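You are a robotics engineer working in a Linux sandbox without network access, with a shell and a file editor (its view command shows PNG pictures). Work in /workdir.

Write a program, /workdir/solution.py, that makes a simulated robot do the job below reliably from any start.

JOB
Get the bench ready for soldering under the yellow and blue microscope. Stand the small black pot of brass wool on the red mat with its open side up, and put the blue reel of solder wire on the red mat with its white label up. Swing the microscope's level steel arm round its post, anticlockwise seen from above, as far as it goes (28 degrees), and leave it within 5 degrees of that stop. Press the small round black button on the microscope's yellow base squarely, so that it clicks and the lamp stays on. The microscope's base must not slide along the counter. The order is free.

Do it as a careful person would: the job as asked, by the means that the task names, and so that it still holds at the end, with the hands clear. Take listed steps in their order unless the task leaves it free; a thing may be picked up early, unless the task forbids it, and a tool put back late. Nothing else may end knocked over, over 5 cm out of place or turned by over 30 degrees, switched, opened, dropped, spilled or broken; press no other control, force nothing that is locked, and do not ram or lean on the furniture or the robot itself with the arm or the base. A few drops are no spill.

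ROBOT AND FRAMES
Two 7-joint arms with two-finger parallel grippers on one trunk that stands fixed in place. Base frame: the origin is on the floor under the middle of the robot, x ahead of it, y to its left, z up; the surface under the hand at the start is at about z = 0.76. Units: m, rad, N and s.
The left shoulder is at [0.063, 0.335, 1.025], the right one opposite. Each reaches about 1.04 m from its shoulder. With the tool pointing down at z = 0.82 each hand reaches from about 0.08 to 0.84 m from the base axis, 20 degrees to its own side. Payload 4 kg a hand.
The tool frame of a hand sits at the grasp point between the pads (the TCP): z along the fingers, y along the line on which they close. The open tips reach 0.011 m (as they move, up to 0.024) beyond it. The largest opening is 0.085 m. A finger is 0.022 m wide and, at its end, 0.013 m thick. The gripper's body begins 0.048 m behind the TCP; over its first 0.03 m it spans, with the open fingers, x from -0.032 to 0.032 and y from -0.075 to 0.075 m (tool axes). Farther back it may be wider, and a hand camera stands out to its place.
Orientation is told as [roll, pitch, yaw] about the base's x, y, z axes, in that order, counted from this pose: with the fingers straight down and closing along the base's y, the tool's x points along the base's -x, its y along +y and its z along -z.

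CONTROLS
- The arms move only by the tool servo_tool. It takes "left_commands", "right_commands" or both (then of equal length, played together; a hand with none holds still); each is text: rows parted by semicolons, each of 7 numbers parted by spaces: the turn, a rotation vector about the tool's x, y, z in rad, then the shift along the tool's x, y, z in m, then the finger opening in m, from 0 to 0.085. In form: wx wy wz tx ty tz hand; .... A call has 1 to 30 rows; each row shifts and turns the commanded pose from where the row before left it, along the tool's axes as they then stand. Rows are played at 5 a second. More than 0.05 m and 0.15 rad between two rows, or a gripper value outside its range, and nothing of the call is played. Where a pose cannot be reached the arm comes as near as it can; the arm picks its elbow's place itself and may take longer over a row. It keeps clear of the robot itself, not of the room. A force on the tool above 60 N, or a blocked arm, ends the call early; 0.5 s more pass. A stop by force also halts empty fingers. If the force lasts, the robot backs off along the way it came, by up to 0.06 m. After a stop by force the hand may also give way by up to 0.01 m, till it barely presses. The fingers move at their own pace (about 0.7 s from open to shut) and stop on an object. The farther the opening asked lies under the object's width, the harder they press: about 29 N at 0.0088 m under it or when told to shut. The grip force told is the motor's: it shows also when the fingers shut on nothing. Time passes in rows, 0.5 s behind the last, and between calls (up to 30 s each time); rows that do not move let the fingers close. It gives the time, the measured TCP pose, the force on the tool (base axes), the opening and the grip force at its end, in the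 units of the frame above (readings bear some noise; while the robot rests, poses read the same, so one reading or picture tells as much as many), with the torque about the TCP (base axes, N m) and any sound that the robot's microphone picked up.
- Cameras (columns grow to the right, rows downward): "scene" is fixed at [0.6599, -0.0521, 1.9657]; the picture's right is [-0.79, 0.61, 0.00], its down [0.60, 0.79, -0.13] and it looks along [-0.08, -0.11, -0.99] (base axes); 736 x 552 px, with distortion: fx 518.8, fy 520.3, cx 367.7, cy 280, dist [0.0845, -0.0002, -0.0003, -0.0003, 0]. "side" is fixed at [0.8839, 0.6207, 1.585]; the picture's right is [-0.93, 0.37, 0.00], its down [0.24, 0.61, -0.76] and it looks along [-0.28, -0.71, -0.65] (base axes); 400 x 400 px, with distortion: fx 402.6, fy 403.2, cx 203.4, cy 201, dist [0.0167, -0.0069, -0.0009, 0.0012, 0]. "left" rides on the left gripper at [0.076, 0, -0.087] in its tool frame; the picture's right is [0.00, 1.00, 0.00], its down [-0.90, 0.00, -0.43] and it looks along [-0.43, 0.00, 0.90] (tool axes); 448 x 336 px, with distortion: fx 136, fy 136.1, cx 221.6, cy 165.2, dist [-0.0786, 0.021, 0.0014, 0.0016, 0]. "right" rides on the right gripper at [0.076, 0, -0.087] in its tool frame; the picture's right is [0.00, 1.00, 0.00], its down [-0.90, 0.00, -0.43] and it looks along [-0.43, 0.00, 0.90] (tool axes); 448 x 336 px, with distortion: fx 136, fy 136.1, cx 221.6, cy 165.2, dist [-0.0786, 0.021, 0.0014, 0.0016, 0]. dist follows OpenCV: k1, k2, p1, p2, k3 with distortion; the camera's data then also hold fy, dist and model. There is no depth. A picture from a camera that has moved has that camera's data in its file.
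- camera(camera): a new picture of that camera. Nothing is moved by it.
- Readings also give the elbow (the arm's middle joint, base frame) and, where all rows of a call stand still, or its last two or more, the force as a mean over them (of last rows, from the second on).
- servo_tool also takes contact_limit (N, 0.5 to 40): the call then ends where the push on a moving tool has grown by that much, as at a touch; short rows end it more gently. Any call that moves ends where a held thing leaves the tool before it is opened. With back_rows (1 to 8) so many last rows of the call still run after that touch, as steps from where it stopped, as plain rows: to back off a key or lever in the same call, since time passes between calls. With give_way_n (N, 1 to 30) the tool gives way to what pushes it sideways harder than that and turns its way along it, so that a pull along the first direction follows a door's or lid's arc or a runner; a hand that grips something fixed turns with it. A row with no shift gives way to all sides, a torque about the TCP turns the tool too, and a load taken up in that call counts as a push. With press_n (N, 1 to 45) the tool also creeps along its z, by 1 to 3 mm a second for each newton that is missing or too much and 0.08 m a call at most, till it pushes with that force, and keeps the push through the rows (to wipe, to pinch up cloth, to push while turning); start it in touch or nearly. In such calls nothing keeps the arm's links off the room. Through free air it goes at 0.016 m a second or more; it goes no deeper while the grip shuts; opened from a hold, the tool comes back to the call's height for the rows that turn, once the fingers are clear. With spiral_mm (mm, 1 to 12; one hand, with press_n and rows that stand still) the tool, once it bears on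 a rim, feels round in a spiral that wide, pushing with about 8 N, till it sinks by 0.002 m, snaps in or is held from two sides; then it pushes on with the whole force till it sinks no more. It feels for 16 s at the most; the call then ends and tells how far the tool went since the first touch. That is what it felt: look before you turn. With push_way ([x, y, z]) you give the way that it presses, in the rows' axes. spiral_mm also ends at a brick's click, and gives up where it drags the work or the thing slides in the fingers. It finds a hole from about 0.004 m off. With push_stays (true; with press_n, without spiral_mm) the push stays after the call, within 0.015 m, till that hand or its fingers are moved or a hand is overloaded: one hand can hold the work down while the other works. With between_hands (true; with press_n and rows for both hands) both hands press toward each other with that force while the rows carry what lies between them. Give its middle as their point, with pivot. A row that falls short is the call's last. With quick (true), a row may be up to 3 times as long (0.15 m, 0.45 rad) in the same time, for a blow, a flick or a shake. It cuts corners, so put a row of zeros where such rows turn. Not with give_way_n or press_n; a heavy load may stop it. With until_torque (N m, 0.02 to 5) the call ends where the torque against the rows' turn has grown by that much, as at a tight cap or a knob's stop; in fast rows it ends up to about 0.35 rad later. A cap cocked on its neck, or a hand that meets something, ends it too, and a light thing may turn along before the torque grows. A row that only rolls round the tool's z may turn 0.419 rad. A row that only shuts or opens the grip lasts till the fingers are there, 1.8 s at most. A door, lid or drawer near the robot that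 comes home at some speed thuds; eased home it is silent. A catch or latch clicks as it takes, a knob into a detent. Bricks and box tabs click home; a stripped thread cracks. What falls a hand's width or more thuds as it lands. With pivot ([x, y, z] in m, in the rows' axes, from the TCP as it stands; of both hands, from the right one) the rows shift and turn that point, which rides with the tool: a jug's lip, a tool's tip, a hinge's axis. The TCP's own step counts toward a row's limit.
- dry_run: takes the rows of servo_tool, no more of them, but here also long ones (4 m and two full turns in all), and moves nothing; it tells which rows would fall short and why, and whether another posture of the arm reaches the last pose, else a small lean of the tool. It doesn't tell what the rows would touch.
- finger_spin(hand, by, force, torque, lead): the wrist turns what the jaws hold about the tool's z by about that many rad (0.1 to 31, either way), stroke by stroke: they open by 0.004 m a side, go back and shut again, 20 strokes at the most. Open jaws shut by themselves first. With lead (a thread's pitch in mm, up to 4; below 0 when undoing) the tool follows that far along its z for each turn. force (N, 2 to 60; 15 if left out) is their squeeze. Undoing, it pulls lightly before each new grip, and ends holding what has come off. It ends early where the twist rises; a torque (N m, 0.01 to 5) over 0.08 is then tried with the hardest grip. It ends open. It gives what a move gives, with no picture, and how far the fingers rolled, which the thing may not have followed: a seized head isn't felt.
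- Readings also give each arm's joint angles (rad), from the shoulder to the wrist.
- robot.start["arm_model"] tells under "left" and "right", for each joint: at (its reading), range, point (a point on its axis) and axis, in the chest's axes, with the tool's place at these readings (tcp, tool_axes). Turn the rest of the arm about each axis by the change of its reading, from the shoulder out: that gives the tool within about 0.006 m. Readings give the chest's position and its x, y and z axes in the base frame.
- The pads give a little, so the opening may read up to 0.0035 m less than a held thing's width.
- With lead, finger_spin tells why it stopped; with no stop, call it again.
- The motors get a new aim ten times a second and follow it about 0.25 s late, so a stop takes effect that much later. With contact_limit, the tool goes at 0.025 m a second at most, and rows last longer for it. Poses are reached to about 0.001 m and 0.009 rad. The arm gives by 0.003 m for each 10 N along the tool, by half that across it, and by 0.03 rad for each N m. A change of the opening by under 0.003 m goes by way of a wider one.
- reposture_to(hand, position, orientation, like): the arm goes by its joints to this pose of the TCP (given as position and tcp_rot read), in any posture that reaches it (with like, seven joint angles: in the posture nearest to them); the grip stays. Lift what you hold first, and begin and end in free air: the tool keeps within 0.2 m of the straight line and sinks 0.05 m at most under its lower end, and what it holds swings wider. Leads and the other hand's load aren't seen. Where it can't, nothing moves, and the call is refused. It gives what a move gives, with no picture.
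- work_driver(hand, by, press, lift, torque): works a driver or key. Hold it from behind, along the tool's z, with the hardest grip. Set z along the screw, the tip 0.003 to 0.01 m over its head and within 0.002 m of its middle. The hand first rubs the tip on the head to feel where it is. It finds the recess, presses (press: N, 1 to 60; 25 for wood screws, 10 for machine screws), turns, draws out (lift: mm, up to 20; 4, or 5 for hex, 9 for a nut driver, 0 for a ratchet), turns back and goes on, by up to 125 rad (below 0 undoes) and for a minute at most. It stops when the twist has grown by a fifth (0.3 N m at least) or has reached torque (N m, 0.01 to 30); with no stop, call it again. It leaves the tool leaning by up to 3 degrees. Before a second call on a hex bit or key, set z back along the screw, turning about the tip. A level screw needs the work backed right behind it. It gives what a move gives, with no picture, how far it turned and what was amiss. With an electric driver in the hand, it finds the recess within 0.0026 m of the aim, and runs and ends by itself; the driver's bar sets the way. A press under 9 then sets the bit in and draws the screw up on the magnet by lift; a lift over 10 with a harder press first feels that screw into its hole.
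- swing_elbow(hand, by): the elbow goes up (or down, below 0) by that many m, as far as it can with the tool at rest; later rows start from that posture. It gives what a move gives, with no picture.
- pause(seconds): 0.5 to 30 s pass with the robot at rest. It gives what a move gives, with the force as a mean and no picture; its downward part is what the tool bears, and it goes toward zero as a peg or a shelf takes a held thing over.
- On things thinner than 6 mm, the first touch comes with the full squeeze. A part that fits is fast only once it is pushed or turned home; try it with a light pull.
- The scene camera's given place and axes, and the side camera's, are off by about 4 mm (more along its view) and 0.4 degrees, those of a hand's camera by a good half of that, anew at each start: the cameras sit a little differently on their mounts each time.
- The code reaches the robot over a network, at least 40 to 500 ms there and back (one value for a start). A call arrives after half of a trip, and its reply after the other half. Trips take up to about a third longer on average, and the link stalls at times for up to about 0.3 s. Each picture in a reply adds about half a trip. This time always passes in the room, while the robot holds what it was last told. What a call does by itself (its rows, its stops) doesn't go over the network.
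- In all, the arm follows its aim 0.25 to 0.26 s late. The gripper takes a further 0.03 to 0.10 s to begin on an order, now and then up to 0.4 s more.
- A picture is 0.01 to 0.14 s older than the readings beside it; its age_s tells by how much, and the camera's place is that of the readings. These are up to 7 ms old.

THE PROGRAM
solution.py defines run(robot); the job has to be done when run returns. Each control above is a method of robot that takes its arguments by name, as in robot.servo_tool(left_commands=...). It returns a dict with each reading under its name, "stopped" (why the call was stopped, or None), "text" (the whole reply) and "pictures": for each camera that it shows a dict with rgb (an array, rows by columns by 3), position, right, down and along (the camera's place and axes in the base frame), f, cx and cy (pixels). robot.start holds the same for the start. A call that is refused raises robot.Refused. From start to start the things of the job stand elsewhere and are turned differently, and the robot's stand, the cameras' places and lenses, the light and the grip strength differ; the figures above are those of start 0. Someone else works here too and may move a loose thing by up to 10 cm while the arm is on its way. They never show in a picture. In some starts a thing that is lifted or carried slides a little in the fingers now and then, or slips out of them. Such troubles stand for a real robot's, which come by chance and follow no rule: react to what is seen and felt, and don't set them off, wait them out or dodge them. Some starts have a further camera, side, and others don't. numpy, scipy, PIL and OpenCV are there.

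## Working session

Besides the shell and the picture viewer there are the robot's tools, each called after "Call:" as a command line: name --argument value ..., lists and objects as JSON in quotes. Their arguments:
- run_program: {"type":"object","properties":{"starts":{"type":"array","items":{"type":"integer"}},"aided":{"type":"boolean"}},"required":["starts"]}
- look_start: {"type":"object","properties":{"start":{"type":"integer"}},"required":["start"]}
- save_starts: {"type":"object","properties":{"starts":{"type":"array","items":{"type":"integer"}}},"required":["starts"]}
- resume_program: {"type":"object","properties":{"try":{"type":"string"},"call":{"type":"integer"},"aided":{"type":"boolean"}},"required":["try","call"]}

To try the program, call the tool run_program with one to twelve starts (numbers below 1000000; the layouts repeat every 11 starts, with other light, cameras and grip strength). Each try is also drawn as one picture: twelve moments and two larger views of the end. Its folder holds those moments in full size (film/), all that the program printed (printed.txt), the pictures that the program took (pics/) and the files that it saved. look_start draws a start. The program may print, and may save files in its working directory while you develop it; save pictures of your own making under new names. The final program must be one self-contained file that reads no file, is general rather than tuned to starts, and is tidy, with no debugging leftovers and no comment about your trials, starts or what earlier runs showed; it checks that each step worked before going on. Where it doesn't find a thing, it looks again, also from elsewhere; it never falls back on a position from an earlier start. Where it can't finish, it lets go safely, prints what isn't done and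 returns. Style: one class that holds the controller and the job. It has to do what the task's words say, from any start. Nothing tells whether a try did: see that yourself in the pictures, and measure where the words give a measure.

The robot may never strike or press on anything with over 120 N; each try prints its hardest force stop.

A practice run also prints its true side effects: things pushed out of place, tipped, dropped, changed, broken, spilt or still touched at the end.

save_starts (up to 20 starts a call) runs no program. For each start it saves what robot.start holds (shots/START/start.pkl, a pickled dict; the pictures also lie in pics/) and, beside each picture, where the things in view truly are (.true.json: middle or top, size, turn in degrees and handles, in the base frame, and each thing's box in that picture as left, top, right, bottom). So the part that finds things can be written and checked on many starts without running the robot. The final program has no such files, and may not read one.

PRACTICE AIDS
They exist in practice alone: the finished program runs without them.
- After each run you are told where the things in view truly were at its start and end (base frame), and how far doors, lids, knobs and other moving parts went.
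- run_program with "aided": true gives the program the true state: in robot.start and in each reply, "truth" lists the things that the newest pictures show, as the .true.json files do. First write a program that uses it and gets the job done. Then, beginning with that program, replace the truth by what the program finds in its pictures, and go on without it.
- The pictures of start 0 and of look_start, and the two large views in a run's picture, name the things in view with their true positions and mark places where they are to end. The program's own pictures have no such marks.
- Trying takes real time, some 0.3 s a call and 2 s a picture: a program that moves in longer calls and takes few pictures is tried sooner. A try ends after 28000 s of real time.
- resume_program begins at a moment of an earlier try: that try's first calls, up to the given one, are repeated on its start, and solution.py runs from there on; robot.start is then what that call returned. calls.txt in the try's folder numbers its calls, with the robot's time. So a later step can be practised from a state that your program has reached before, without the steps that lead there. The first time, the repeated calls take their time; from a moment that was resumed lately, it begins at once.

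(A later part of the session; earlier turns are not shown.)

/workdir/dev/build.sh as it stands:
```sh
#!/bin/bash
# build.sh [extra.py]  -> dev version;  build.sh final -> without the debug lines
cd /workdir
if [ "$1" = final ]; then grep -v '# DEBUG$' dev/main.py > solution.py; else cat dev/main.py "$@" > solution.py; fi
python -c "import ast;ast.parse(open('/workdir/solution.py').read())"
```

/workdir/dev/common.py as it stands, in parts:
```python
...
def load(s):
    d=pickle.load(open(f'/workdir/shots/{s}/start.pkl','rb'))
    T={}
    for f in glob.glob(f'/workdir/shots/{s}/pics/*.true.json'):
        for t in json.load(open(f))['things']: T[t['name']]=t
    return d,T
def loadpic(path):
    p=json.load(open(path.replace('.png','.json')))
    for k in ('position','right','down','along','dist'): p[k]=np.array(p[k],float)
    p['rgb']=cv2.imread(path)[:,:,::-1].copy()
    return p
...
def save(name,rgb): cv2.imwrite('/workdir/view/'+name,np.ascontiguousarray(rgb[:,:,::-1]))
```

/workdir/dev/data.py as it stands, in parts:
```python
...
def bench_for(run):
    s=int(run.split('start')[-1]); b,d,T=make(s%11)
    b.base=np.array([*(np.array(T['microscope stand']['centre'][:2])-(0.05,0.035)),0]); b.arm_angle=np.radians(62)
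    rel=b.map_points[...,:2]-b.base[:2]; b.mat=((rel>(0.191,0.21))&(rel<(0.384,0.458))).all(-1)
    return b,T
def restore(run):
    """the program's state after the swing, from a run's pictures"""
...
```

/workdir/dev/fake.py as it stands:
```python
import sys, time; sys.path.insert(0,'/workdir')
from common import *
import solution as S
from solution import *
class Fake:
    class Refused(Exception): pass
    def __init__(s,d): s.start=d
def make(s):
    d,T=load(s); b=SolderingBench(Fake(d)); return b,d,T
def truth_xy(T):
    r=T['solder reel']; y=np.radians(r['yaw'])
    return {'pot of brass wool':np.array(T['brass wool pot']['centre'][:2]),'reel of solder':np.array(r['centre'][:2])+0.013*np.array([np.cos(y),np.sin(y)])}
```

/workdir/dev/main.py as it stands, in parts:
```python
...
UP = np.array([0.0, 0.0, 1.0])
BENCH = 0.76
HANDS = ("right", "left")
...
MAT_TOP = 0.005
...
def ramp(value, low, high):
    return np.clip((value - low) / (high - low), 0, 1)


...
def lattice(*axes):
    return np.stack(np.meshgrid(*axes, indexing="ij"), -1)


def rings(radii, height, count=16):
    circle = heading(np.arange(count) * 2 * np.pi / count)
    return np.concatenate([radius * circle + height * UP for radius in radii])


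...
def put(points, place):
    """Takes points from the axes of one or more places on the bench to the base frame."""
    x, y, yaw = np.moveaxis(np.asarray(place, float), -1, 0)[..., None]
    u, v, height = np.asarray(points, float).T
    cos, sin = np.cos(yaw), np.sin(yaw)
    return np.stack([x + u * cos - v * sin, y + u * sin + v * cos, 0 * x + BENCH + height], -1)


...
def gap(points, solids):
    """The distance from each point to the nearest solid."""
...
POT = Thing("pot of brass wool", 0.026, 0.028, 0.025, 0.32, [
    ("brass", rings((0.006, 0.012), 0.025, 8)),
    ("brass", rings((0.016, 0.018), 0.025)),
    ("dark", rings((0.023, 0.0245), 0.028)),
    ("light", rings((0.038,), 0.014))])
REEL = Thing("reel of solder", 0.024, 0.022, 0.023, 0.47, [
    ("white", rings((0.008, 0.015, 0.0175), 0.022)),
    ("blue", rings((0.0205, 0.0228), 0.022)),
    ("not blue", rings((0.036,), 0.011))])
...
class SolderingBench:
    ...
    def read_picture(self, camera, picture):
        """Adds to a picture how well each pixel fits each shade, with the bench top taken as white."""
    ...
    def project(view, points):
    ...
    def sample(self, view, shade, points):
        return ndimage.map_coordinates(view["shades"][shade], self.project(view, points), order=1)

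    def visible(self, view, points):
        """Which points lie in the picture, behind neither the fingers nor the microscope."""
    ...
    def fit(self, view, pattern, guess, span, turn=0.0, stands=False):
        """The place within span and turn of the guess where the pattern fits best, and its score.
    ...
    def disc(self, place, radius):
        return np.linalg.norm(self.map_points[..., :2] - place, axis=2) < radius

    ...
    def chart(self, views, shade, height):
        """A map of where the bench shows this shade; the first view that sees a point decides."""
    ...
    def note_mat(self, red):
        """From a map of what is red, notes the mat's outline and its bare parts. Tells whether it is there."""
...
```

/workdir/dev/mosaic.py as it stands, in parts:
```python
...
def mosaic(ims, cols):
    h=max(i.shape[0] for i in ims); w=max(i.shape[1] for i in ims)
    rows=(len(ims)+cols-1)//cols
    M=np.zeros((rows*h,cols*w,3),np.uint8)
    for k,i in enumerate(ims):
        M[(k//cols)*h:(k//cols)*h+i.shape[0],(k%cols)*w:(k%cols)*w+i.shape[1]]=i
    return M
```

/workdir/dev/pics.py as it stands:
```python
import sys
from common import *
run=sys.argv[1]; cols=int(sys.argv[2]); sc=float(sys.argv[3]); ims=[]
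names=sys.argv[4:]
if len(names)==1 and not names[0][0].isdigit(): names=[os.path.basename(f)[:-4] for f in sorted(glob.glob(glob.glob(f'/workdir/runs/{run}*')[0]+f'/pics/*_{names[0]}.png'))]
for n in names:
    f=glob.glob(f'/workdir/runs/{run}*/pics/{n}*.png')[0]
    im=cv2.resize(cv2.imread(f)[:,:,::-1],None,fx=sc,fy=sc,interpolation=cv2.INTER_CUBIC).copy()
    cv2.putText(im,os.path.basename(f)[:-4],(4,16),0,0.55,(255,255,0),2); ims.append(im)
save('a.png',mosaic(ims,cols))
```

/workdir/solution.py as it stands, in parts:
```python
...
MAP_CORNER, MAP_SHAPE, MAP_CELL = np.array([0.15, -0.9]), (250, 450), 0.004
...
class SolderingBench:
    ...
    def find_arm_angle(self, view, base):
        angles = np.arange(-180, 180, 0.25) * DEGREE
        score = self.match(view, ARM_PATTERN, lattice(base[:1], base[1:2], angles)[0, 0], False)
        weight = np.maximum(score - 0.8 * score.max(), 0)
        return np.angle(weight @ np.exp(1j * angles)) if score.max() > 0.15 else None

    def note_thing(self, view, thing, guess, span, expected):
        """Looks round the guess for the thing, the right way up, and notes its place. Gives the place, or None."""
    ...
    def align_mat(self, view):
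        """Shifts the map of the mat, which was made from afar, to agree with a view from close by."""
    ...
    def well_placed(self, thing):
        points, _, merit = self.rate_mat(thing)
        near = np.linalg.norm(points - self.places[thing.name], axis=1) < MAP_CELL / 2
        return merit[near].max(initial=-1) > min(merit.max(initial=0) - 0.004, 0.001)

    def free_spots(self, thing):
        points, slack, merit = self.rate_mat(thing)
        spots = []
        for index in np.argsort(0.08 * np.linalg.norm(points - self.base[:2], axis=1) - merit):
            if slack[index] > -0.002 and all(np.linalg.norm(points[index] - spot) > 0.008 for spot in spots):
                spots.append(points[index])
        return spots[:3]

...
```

```bash
cd /workdir/dev; python pics.py 022_start49 4 0.85 right; cp ../view/a.png ../view/b.png; cat z.py; ls ../runs/022_start49/pics | grep png | tr '\n' ' '; ls ../runs/022_start49/film
```

```text
import sys
from common import *
# z.py RUN cols scale x0 y0 x1 y1 names
run=sys.argv[1]; cols=int(sys.argv[2]); sc=float(sys.argv[3]); x0,y0,x1,y1=map(int,sys.argv[4:8]); ims=[]
for n in sys.argv[8:]:
    f=glob.glob(f'/workdir/runs/{run}*/pics/{n}*.png')[0]
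    im=cv2.resize(cv2.imread(f)[y0:y1,x0:x1,::-1],None,fx=sc,fy=sc,interpolation=cv2.INTER_CUBIC).copy()
    cv2.putText(im,os.path.basename(f)[:-4],(4,16),0,0.55,(255,255,0),2); ims.append(im)
save('a.png',mosaic(ims,cols))
000_left.png 000_right.png 000_scene.png 000_side.png 014_scene.png 020_right.png 026_scene.png 038_right.png 052_scene.png 053_scene.png 054_scene.png 089_scene.png 097_scene.png 099_scene.png 101_scene.png 103_scene.png 104_scene.png 105_scene.png 106_scene.png 113_right.png 121_scene.png 128_right.png 142_right.png 149_scene.png 163_right.png 167_right.png 181_right.png 193_scene.png 194_scene.png 205_right.png 209_right.png 217_right.png 228_scene.png 241_right.png 245_right.png 258_right.png 270_scene.png 271_scene.png 272_scene.png 273_scene.png 274_scene.png 00_0s.png
01_36s.png
02_73s.png
03_110s.png
04_145s.png
05_168s.png
06_238s.png
07_322s.png
08_397s.png
09_487s.png
10_506s.png
11_508s.png
```

View /workdir/view/b.png

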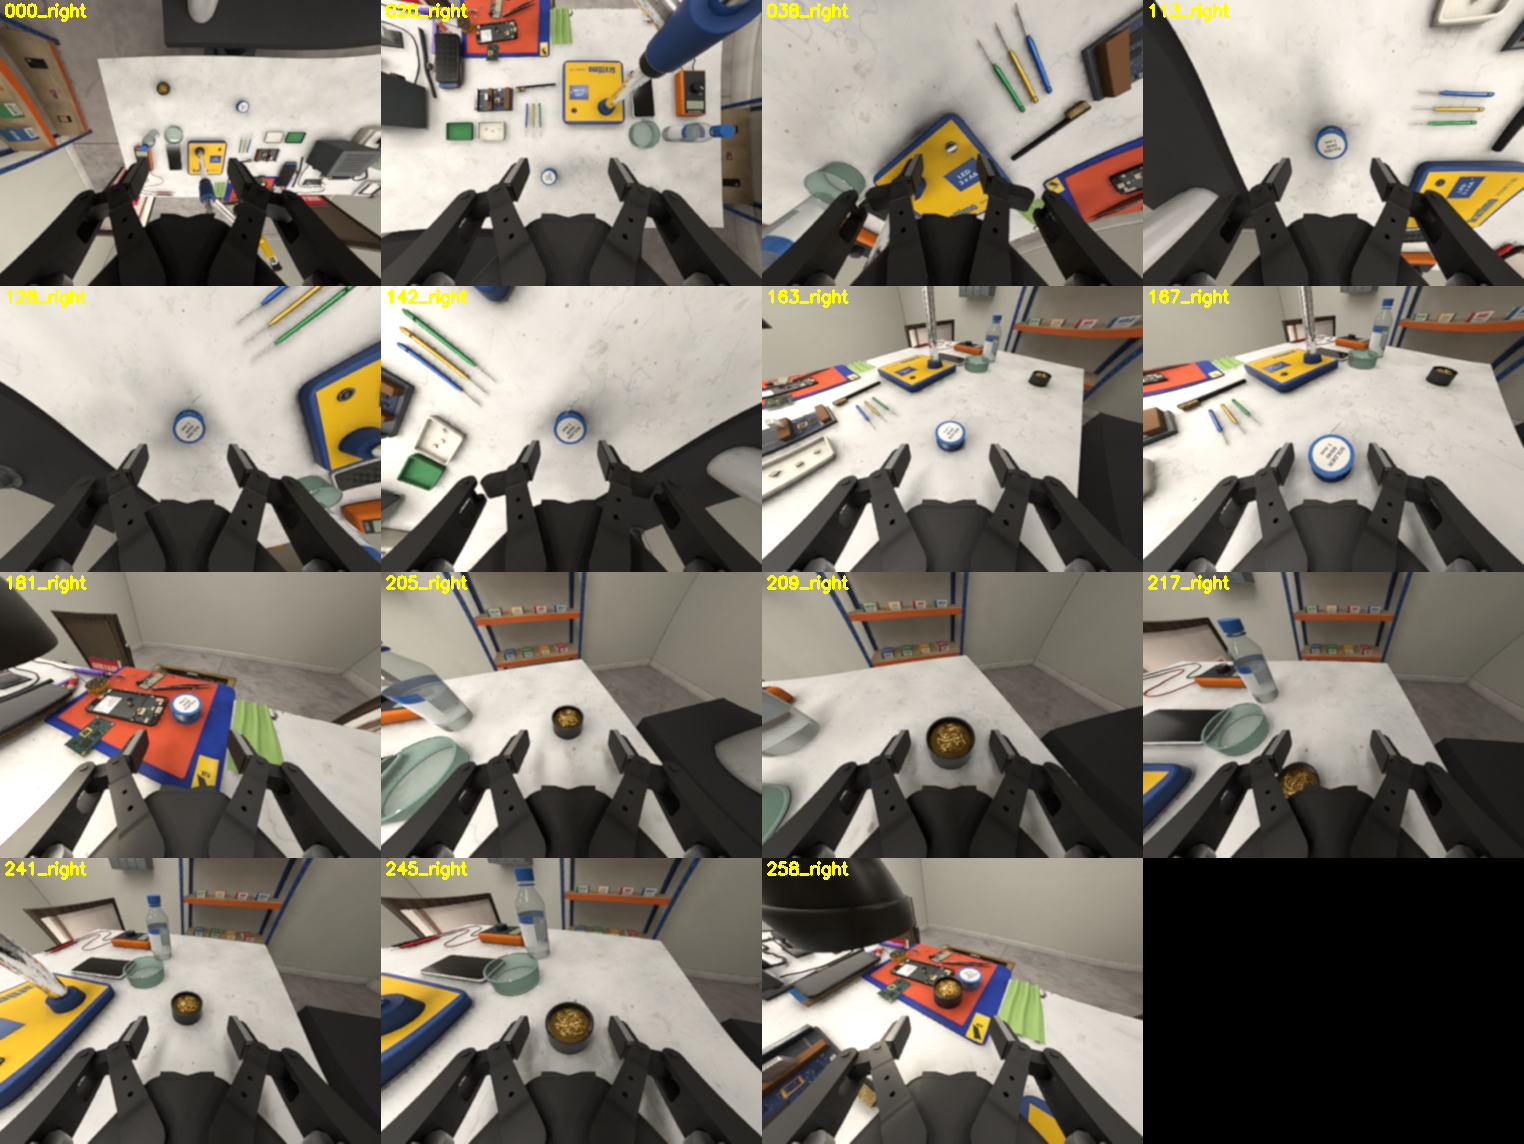

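```bash
cd /workdir/dev; cat > t_49.py <<'EOF'
from data import *
run='/workdir/runs/022_start49'
b,T,view,pic,F=restore(run); print(b.base,b.scene_shift)
ims=[]
def crop(p,cam,sc,half):
    v=b.read_picture(cam,p); r,c=b.project(v,put([(0.25,0.255,0.01)],(0.6,-0.32,0))); r0,c0=int(r[0])-half,int(c[0])-half
    z=cv2.resize(p['rgb'][r0:r0+2*half,c0:c0+2*half],None,fx=sc,fy=sc,interpolation=cv2.INTER_CUBIC).copy()
    return v,z,r0,c0
for f,cam,sc,half in (('193_scene','scene',5,50),('274_scene','scene',5,50),('181_right','right',5,50),('258_right','right',5,50)):
    v,z,r0,c0=crop(loadpic(f'{run}/pics/{f}.png'),cam,sc,half)
    if f[0]=='1':
        r,c=b.project(v,put(rings((0.026,),0.005,40),(0.827,-0.061,0)))
        for y,x in zip(r,c): cv2.circle(z,(int((x-c0+.5)*sc),int((y-r0+.5)*sc)),1,(0,255,0),-1)
    ims.append(z)
    for th,g in ((POT,(0.827,-0.061)),(REEL,(0.883,-0.0755))): print(f,th.name,b.fit(v,th.pattern,(*g,0),0.02,stands=True))
save('a.png',mosaic(ims,2))
EOF
python t_49.py
```

```text
[ 5.98739460e-01 -3.19364546e-01 -4.06385997e-04] [-0.00236135 -0.00938443  0.        ]
193_scene pot of brass wool (array([ 0.82602809, -0.03671361,  0.        ]), np.float64(0.004069937791900329))
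193_scene reel of solder (array([ 0.88301761, -0.07588241,  0.        ]), np.float64(0.8347512099629704))
274_scene pot of brass wool (array([ 0.825761  , -0.06322398,  0.        ]), np.float64(0.41525989150961223))
274_scene reel of solder (array([ 0.883     , -0.07585668,  0.        ]), np.float64(0.8457468356395097))
181_right pot of brass wool (array([ 0.82605305, -0.06714151,  0.        ]), np.float64(0.0033055545667320845))
181_right reel of solder (array([ 0.88259629, -0.0752682 ,  0.        ]), np.float64(0.5781595671143264))
258_right pot of brass wool (array([ 0.82550012, -0.06227904,  0.        ]), np.float64(0.43809450278771567))
258_right reel of solder (array([ 0.88140665, -0.07484176,  0.        ]), np.float64(0.4610023621362152))
```

View /workdir/view/a.png

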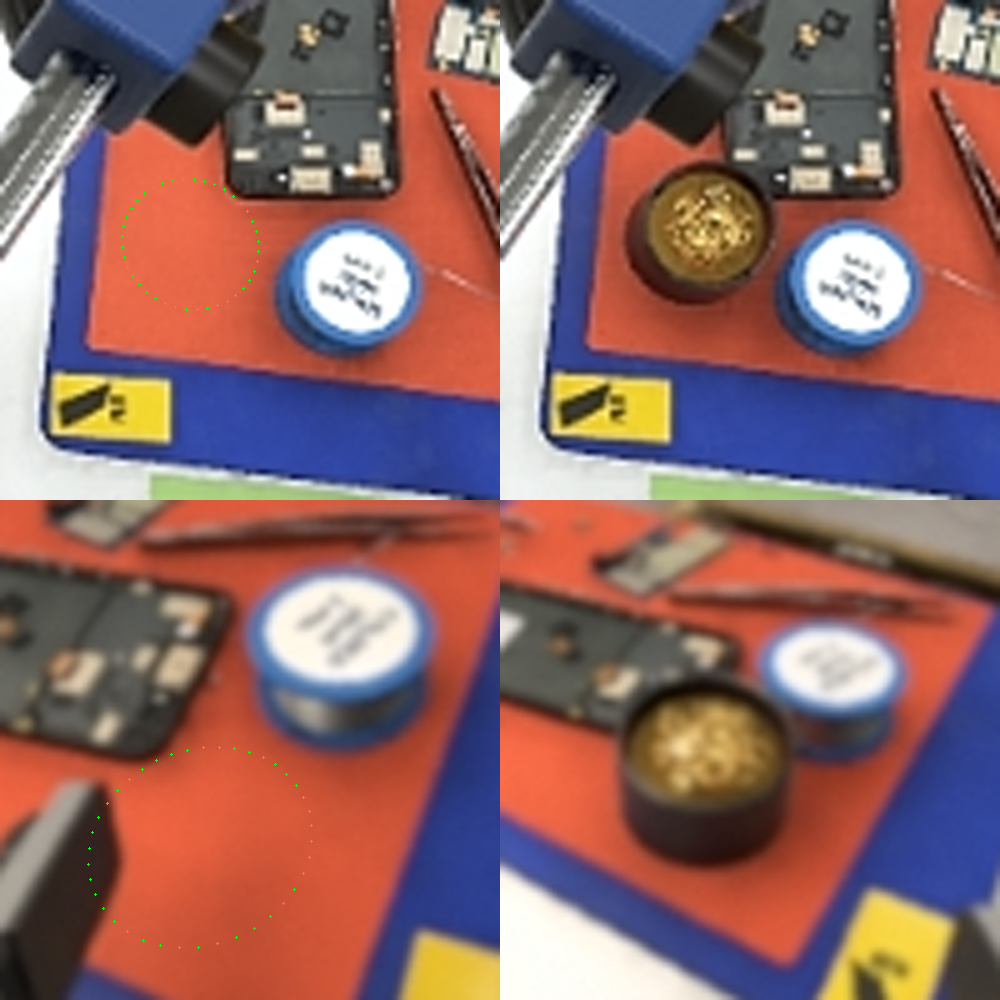

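```bash
cd /workdir/dev; ./build.sh; cat > t_49b.py <<'EOF'
from data import *
run='/workdir/runs/022_start49'
b,T,view,pic,F=restore(run)
P=lambda n: b.read_picture(n.split('_')[1],loadpic(f'{run}/pics/{n}.png'))
b.arm_angle=b.find_arm_angle(view,b.base)
print('reel spots',np.round(b.free_spots(REEL),4))
maps=[b.bare_mat.copy()]
v=P('181_right'); b.places[POT.name]=np.array([0.323,-0.471]); b.note_thing(v,REEL,np.array([0.885,-0.075,0]),0.03,True); b.align_mat(v); maps.append(b.bare_mat.copy())
print('pot spots',np.round(b.free_spots(POT),4), b.well_placed(REEL))
v=P('217_right'); b.align_mat(v)
print('pot spots',np.round(b.free_spots(POT),4))
v=P('258_right'); b.note_thing(v,POT,np.array([0.826,-0.066,0]),0.03,True); b.align_mat(v); maps.append(b.bare_mat.copy())
print(b.well_placed(POT), b.well_placed(REEL))
ims=[]
for m in maps:
    i0,j0=((np.array([0.78,-0.13])-MAP_CORNER)/MAP_CELL).round().astype(int)
    z=cv2.resize((m[i0:i0+42,j0:j0+42]*255).astype(np.uint8),None,fx=12,fy=12,interpolation=cv2.INTER_LINEAR); z=np.dstack([z]*3).copy()
    for (x,y),r in (((0.827,-0.061),0.026),((0.883,-0.0755),0.024)):
        c=((np.array([x,y])-MAP_CORNER)/MAP_CELL-(i0,j0)+.5)*12; cv2.circle(z,(int(c[1]),int(c[0])),int(r/MAP_CELL*12),(0,200,0),1)
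    ims.append(z)
save('a.png',mosaic(ims,3))
EOF
python t_49b.py; ./build.sh final; md5sum ../solution.py
```

```text
reel spots [[ 0.884 -0.076]
 [ 0.892 -0.076]
 [ 0.9   -0.076]]
    score reel of solder right 0.58 [ 0.8826 -0.0752] 0.0
    label 161 0.177
  align [0.0041 0.0025 0.    ] 0.72 452 504
  merit reel of solder 0.007000000000000003 0.009
pot spots [[ 0.824 -0.064]
 [ 0.824 -0.072]
 [ 0.82  -0.056]] True
pot spots [[ 0.824 -0.064]
 [ 0.824 -0.072]
 [ 0.82  -0.056]]
    score pot of brass wool right 0.44 [ 0.8255 -0.0623] 0.0
  align [-0.    -0.001  0.   ] 0.78 255 325
  merit pot of brass wool 0.004687268679132051 0.006308513082705629
  merit reel of solder 0.006999999999999999 0.009
True True
2ed9ac494b4514e88dd9a3a01e3732cf  ../solution.py
```

View /workdir/view/a.png

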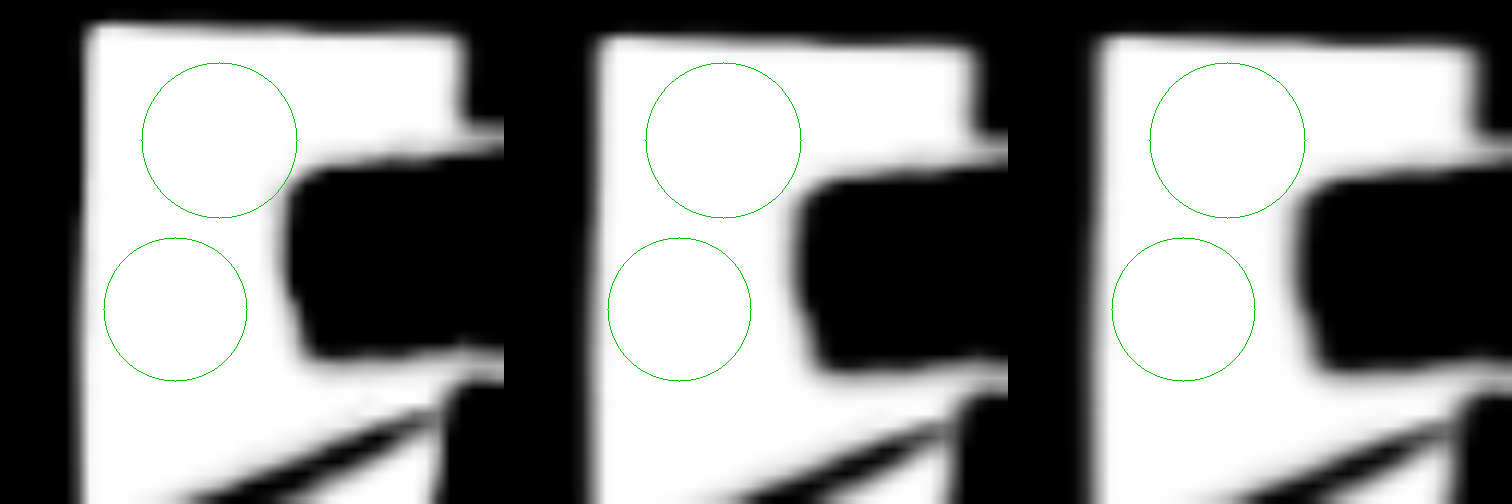

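```bash
cd /workdir/dev; python - <<'EOF'
import json,glob
seen={}
for f in glob.glob('/workdir/shots/*/pics/*.true.json')+glob.glob('/workdir/shots/*/*.true.json')+glob.glob('/workdir/runs/*/pics/*.true.json'):
    d=json.load(open(f)); 
    things=d if isinstance(d,list) else d.get('things',d)
    things=things if isinstance(things,list) else [dict(v,name=k) for k,v in things.items()]
    st=[t for t in things if t['name']=='microscope stand']
    if not st: continue
    c=st[0].get('centre'); px,py=c[0]-0.05,c[1]-0.035
    for t in things:
        c=t.get('centre') or t.get('top')
        if c and 0.15<c[0]-px<0.45 and 0.15<c[1]-py<0.55 and t['name'] not in seen and 'reel' not in t['name'] and 'brass wool' not in t['name']:
            seen[t['name']]=(round(c[0]-px,4),round(c[1]-py,4),c[2],t.get('size'),t.get('yaw'))
for k,v in seen.items(): print(k,v)
EOF
```

```text
red silicone mat (0.287, 0.334, 0.764, [0.248, 0.193, 0.002], 90.0)
```

```bash
cd /workdir/dev; cat > t_mat0.py <<'EOF'
from data import *
import pickle
out=[]
for run in sorted(glob.glob('/workdir/runs/019_*')+glob.glob('/workdir/runs/02[0-2]_*')):
    b,T,view,pic,F=restore(run); tb=bench_for(run)[0].base
    R=sorted(glob.glob(run+'/pics/*_right.png')+glob.glob(run+'/pics/*_left.png'))
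    first=[f for f in R if 'right' in f][3]
    after=[f for f in F if os.path.basename(f)<os.path.basename(first)][-1]
    near=[]
    for f in R[4:]:
        p=loadpic(f); pos=np.array(p['position'])
        if pos[0]-tb[0]>0.03 and pos[1]-tb[1]>0.15 and pos[2]<0.95: near.append(f)
    out.append(dict(run=run,base=b.base,true=tb,shift=b.scene_shift,close=[f for f in R if 'right' in f][1],scene=after,near=near))
    print(run[-10:],[os.path.basename(f)[:3] for f in near],end=' ')
pickle.dump(out,open('mat.pkl','wb'))
EOF
python t_mat0.py
```

```text
19_start31 ['247', '323'] 19_start32 ['196', '273'] 19_start34 ['180', '228'] 19_start35 ['192', '239'] 19_start36 ['174', '257'] 19_start37 ['176', '218'] 20_start38 ['188', '230'] 20_start39 ['180', '239'] 20_start40 ['195', '243'] 20_start41 ['310', '354'] 20_start42 ['200', '279'] 20_start43 ['192', '237'] 20_start44 ['248', '289'] 20_start45 ['210', '255'] 20_start46 ['202', '249'] 20_start47 ['193', '240'] 20_start48 ['195', '238'] _start1001 ['251', '292'] start10019 ['204', '249'] start11021 ['159', '207'] _start2003 ['180', '223'] _start3005 ['201', '248'] _start4007 ['250', '295'] _start5009 ['224', '265'] _start6011 ['190', '232'] _start7013 ['224', '272'] _start8015 ['183', '230'] _start9017 ['188', '230'] 22_start49 ['181', '258'] 22_start50 ['189', '237'] 22_start51 ['206', '252'] 22_start52 ['188', '230'] 22_start53 ['203', '248'] 22_start54 ['160', '240'] 22_start55 ['194', '236'] 22_start56 ['190', '238'] 22_start57 ['236', '281'] 22_start58 ['187', '261'] 22_start59 ['227', '304'] 22_start60 ['177', '219'] 
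```

```bash
cd /workdir/dev; cat > t_mat1.py <<'EOF'
from data import *
import pickle
D=pickle.load(open('mat.pkl','rb'))
b,d,T=make(0)
def linear_red(pic):
    rgb=np.asarray(pic['rgb'],np.float32); palest=rgb.min(2); rgb=rgb/np.median(rgb[palest>=np.percentile(palest,85)],axis=0)
    red,green,blue=np.moveaxis(rgb,2,0); top=rgb.max(2)
    pure=ramp((red-np.maximum(green,blue))/(top+0.1),0.3,0.5)
    return ramp((red-green)/(ndimage.grey_dilation(red-green,7)+1e-3),0.3,0.7)*ndimage.grey_dilation(pure,5)
# mean ortho pictures in true coordinates
X=lattice(np.arange(0.17,0.36,0.0005),np.arange(0.19,0.38,0.0005),[0])[:,:,0]
acc={k:[] for k in ('scene old','scene new','near old','near new','close old','close new')}
for e in D:
    b.base=e['base']; b.scene_shift=e['shift']; b.arm_angle=np.radians(61.7)
    P=X+(*e['true'][:2],BENCH+MAT_TOP)
    for key,f,cam in (('scene',e['scene'],'scene'),('near',e['near'][0],'right'),('close',e['close'],'right')):
        pic=loadpic(f); v=b.read_picture(cam,pic); v['shades']['new']=linear_red(pic)
        if key=='close': v['solids']=[]
        vis=b.visible(v,P[::4,::4]); vis=np.kron(vis,np.ones((4,4)))[:P.shape[0],:P.shape[1]]>0
        for k,sh in (('old','red'),('new','new')):
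            acc[f'{key} {k}'].append(np.where(vis,b.sample(v,sh,P),np.nan))
ims=[]
for k,a in acc.items():
    m=np.nan_to_num(np.nanmean(a,0)); z=np.dstack([(m*255).astype(np.uint8)]*3).copy()
    px=lambda x,y:(int((y-0.19)/0.0005),int((x-0.17)/0.0005))
    cv2.line(z,px(0.1905,0.19),px(0.1905,0.38),(255,0,0)); cv2.line(z,px(0.17,0.21),px(0.36,0.21),(255,0,0))
    cv2.circle(z,px(0.227,0.259),52,(0,200,0)); cv2.putText(z,k,(200,20),0,0.6,(255,0,255),2); ims.append(z)
    # edges per run
    ex=[];ey=[];ep=[]
    for m in a:
        ex.append(0.17+0.0005*np.nansum(1-np.mean(m[:90,80:120],1)) if np.isfinite(m[:90,80:120]).all() else np.nan)
        ey.append(0.19+0.0005*np.nansum(1-np.mean(m[80:120,:90],0)) if np.isfinite(m[80:120,:90]).all() else np.nan)
        s=m[155:170,140:230]; ep.append(0.26+0.0005*np.sum(np.mean(s,0)) if np.isfinite(s).all() else np.nan)
    print(k,*(f'{n} {np.nanmean(v)*1000:.1f}+-{np.nanstd(v)*1000:.1f} [{np.nanmin(v)*1000:.1f},{np.nanmax(v)*1000:.1f}] n{np.isfinite(v).sum()};' for n,v in (('x',ex),('y',ey),('phone',ep)) if np.isfinite(v).any()))
save('a.png',mosaic(ims[0::2]+ims[1::2],3))
EOF
python t_mat1.py 2>&1 | grep -v Warn
```

```text
  m=np.nan_to_num(np.nanmean(a,0)); z=np.dstack([(m*255).astype(np.uint8)]*3).copy()
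scene old x 194.3+-2.5 [189.4,200.1] n13; y 214.7+-1.8 [211.1,218.3] n30; phone 280.0+-2.1 [276.0,284.8] n27;
scene new x 192.8+-2.5 [188.0,199.0] n13; y 213.3+-1.7 [209.8,216.5] n30; phone 279.9+-2.0 [276.1,284.7] n27;
near old
near new
close old x 194.1+-3.6 [186.7,202.7] n40; y 215.7+-2.0 [211.8,221.2] n40; phone 284.5+-5.0 [278.6,299.5] n40;
close new x 192.3+-3.7 [185.1,200.8] n40; y 213.7+-2.1 [209.3,219.5] n40; phone 282.5+-3.4 [277.3,293.0] n40;
```

View /workdir/view/a.png

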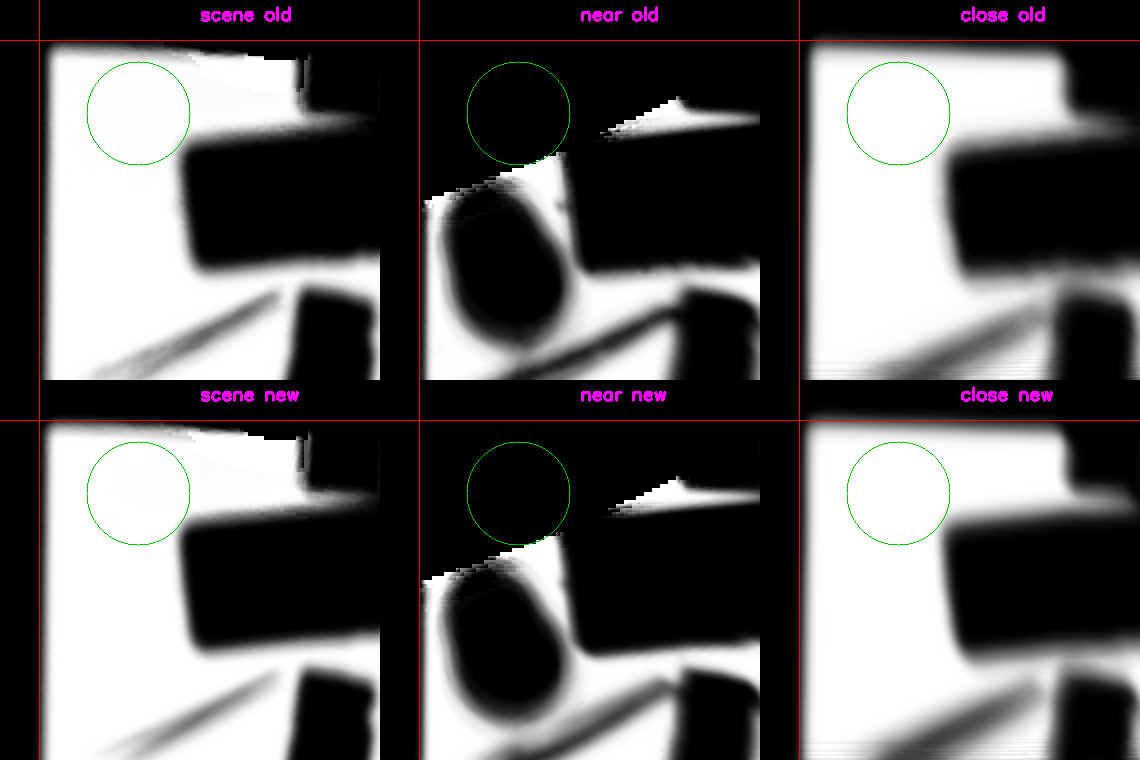

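```bash
cd /workdir/dev; cat > t_mat2.py <<'EOF'
from data import *
import pickle
D=pickle.load(open('mat.pkl','rb'))
b,d,T=make(0)
def linear_red(pic):
    rgb=np.asarray(pic['rgb'],np.float32); palest=rgb.min(2); rgb=rgb/np.median(rgb[palest>=np.percentile(palest,85)],axis=0)
    red,green,blue=np.moveaxis(rgb,2,0); top=rgb.max(2)
    pure=ramp((red-np.maximum(green,blue))/(top+0.1),0.3,0.5)
    return ramp((red-green)/(ndimage.grey_dilation(red-green,7)+1e-3),0.3,0.7)*ndimage.grey_dilation(pure,5)
old_visible=SolderingBench.visible
def visible2(self, view, points):
    seen = self.sample(view, "brightness", points) > 0
    if view["camera"] in HANDS:
        row, column = self.project(view, points)
        between = np.abs(column - view["cx"]) < 0.3 * view["fx"]
        seen &= row < view["cy"] + np.where(between, 0.55, 0.08) * view["fy"]
    if view["solids"]:
        rays = view["position"] - points[seen]
        length, run = np.linalg.norm(rays, axis=1), np.zeros(len(rays))
        for _ in range(24):
            room = gap(points[seen] + rays * (run / length)[:, None], view["solids"])
            run = np.minimum(run + room, length)
        seen[seen] = run >= length
    return seen
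def align(self, view, R):
    red = self.bare_mat > 0.5
    used = ndimage.binary_dilation(red, iterations=3) & ~ndimage.binary_erosion(red, iterations=3)
    used &= self.disc(view["position"][:2], R)
    for place in self.places.values():
        used &= ~self.disc(place + 0.025 * view["along"][:2], 0.045)
    used[used] = self.visible(view, self.map_points[used])
    self.n=min((used & red).sum(), (used & ~red).sum())
    if self.n > 40:
        pattern = [(shade, self.map_points[used & part] + (MAT_TOP - BENCH) * UP) for shade, part in (("red", red), ("not red", ~red))]
        shift, score = self.fit(view, pattern, (0, 0, 0), 0.016)
        if score > 0.5: self.note_mat(ndimage.shift(self.bare_mat, shift[:2] / MAP_CELL, order=1))
def study(name,newred,vis,R):
    SolderingBench.visible=vis; out=[];rs=[];ns=[]
    for e in D:
        b.base=None; b.scene_shift=e['shift']; b.places={}
        def V(f,cam):
            pic=loadpic(f); v=b.read_picture(cam,pic)
            if newred: v['shades']['red']=linear_red(pic); v['shades']['not red']=1-v['shades']['red']
            return v
        b.base=e['base']; b.arm_angle=np.radians(38); close=V(e['close'],'right'); b.arm_angle=np.radians(61.7)
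        b.note_mat(b.chart([close,V(e['scene'],'scene')],'red',MAT_TOP))
        rs.append(b.free_spots(REEL)[0]-e['true'][:2])
        v=V(e['near'][0],'right'); b.note_thing(v,REEL,np.append(e['true'][:2]+(0.288,0.245),0),0.03,True)
        if R: align(b,v,R); ns.append(b.n)
        out.append(b.free_spots(POT)[0]-e['true'][:2])
    out=np.array(out); rs=np.array(rs); cl=np.linalg.norm(out-(0.2445,0.2795),axis=1)-0.026
    f=lambda a:f'{a.mean()*1000:.1f}+-{a.std()*1000:.1f} [{a.min()*1000:.0f},{a.max()*1000:.0f}]'
    print(name,'| pot x',f(out[:,0]),'y',f(out[:,1]),'phone gap',f(cl),'| reel x',f(rs[:,0]),'y',f(rs[:,1]),min(ns,default=0),flush=True)
if __name__=='__main__':
    study('now',False,old_visible,0.25)
    study('no align',False,old_visible,0)
    study('between .25',False,visible2,0.25)
    study('between .16',False,visible2,0.16)
    study('lin between .25',True,visible2,0.25)
    study('lin between .16',True,visible2,0.16)
EOF
python t_mat2.py
```

```text
now | pot x 225.7+-2.3 [220,232] y 249.7+-2.7 [244,256] phone gap 9.3+-3.0 [4,17] | reel x 289.6+-3.7 [282,298] y 245.6+-2.1 [240,252] 404
no align | pot x 227.2+-3.9 [218,236] y 248.8+-2.6 [244,254] phone gap 9.4+-3.7 [2,17] | reel x 289.6+-3.7 [282,298] y 245.6+-2.1 [240,252] 0
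between .25 | pot x 225.9+-2.3 [220,232] y 248.5+-2.3 [244,254] phone gap 10.2+-2.6 [6,17] | reel x 289.6+-3.7 [282,298] y 245.6+-2.1 [240,252] 492
between .16 | pot x 224.6+-2.0 [220,228] y 246.8+-2.0 [242,250] phone gap 12.3+-2.3 [8,17] | reel x 289.6+-3.7 [282,298] y 245.6+-2.1 [240,252] 91
lin between .25 | pot x 224.6+-2.1 [220,228] y 246.7+-1.9 [244,250] phone gap 12.5+-2.2 [9,17] | reel x 287.6+-3.8 [280,296] y 243.7+-2.2 [238,250] 501
lin between .16 | pot x 224.3+-1.8 [220,228] y 245.5+-1.9 [242,250] phone gap 13.6+-2.1 [9,19] | reel x 287.6+-3.8 [280,296] y 243.7+-2.2 [238,250] 87
```

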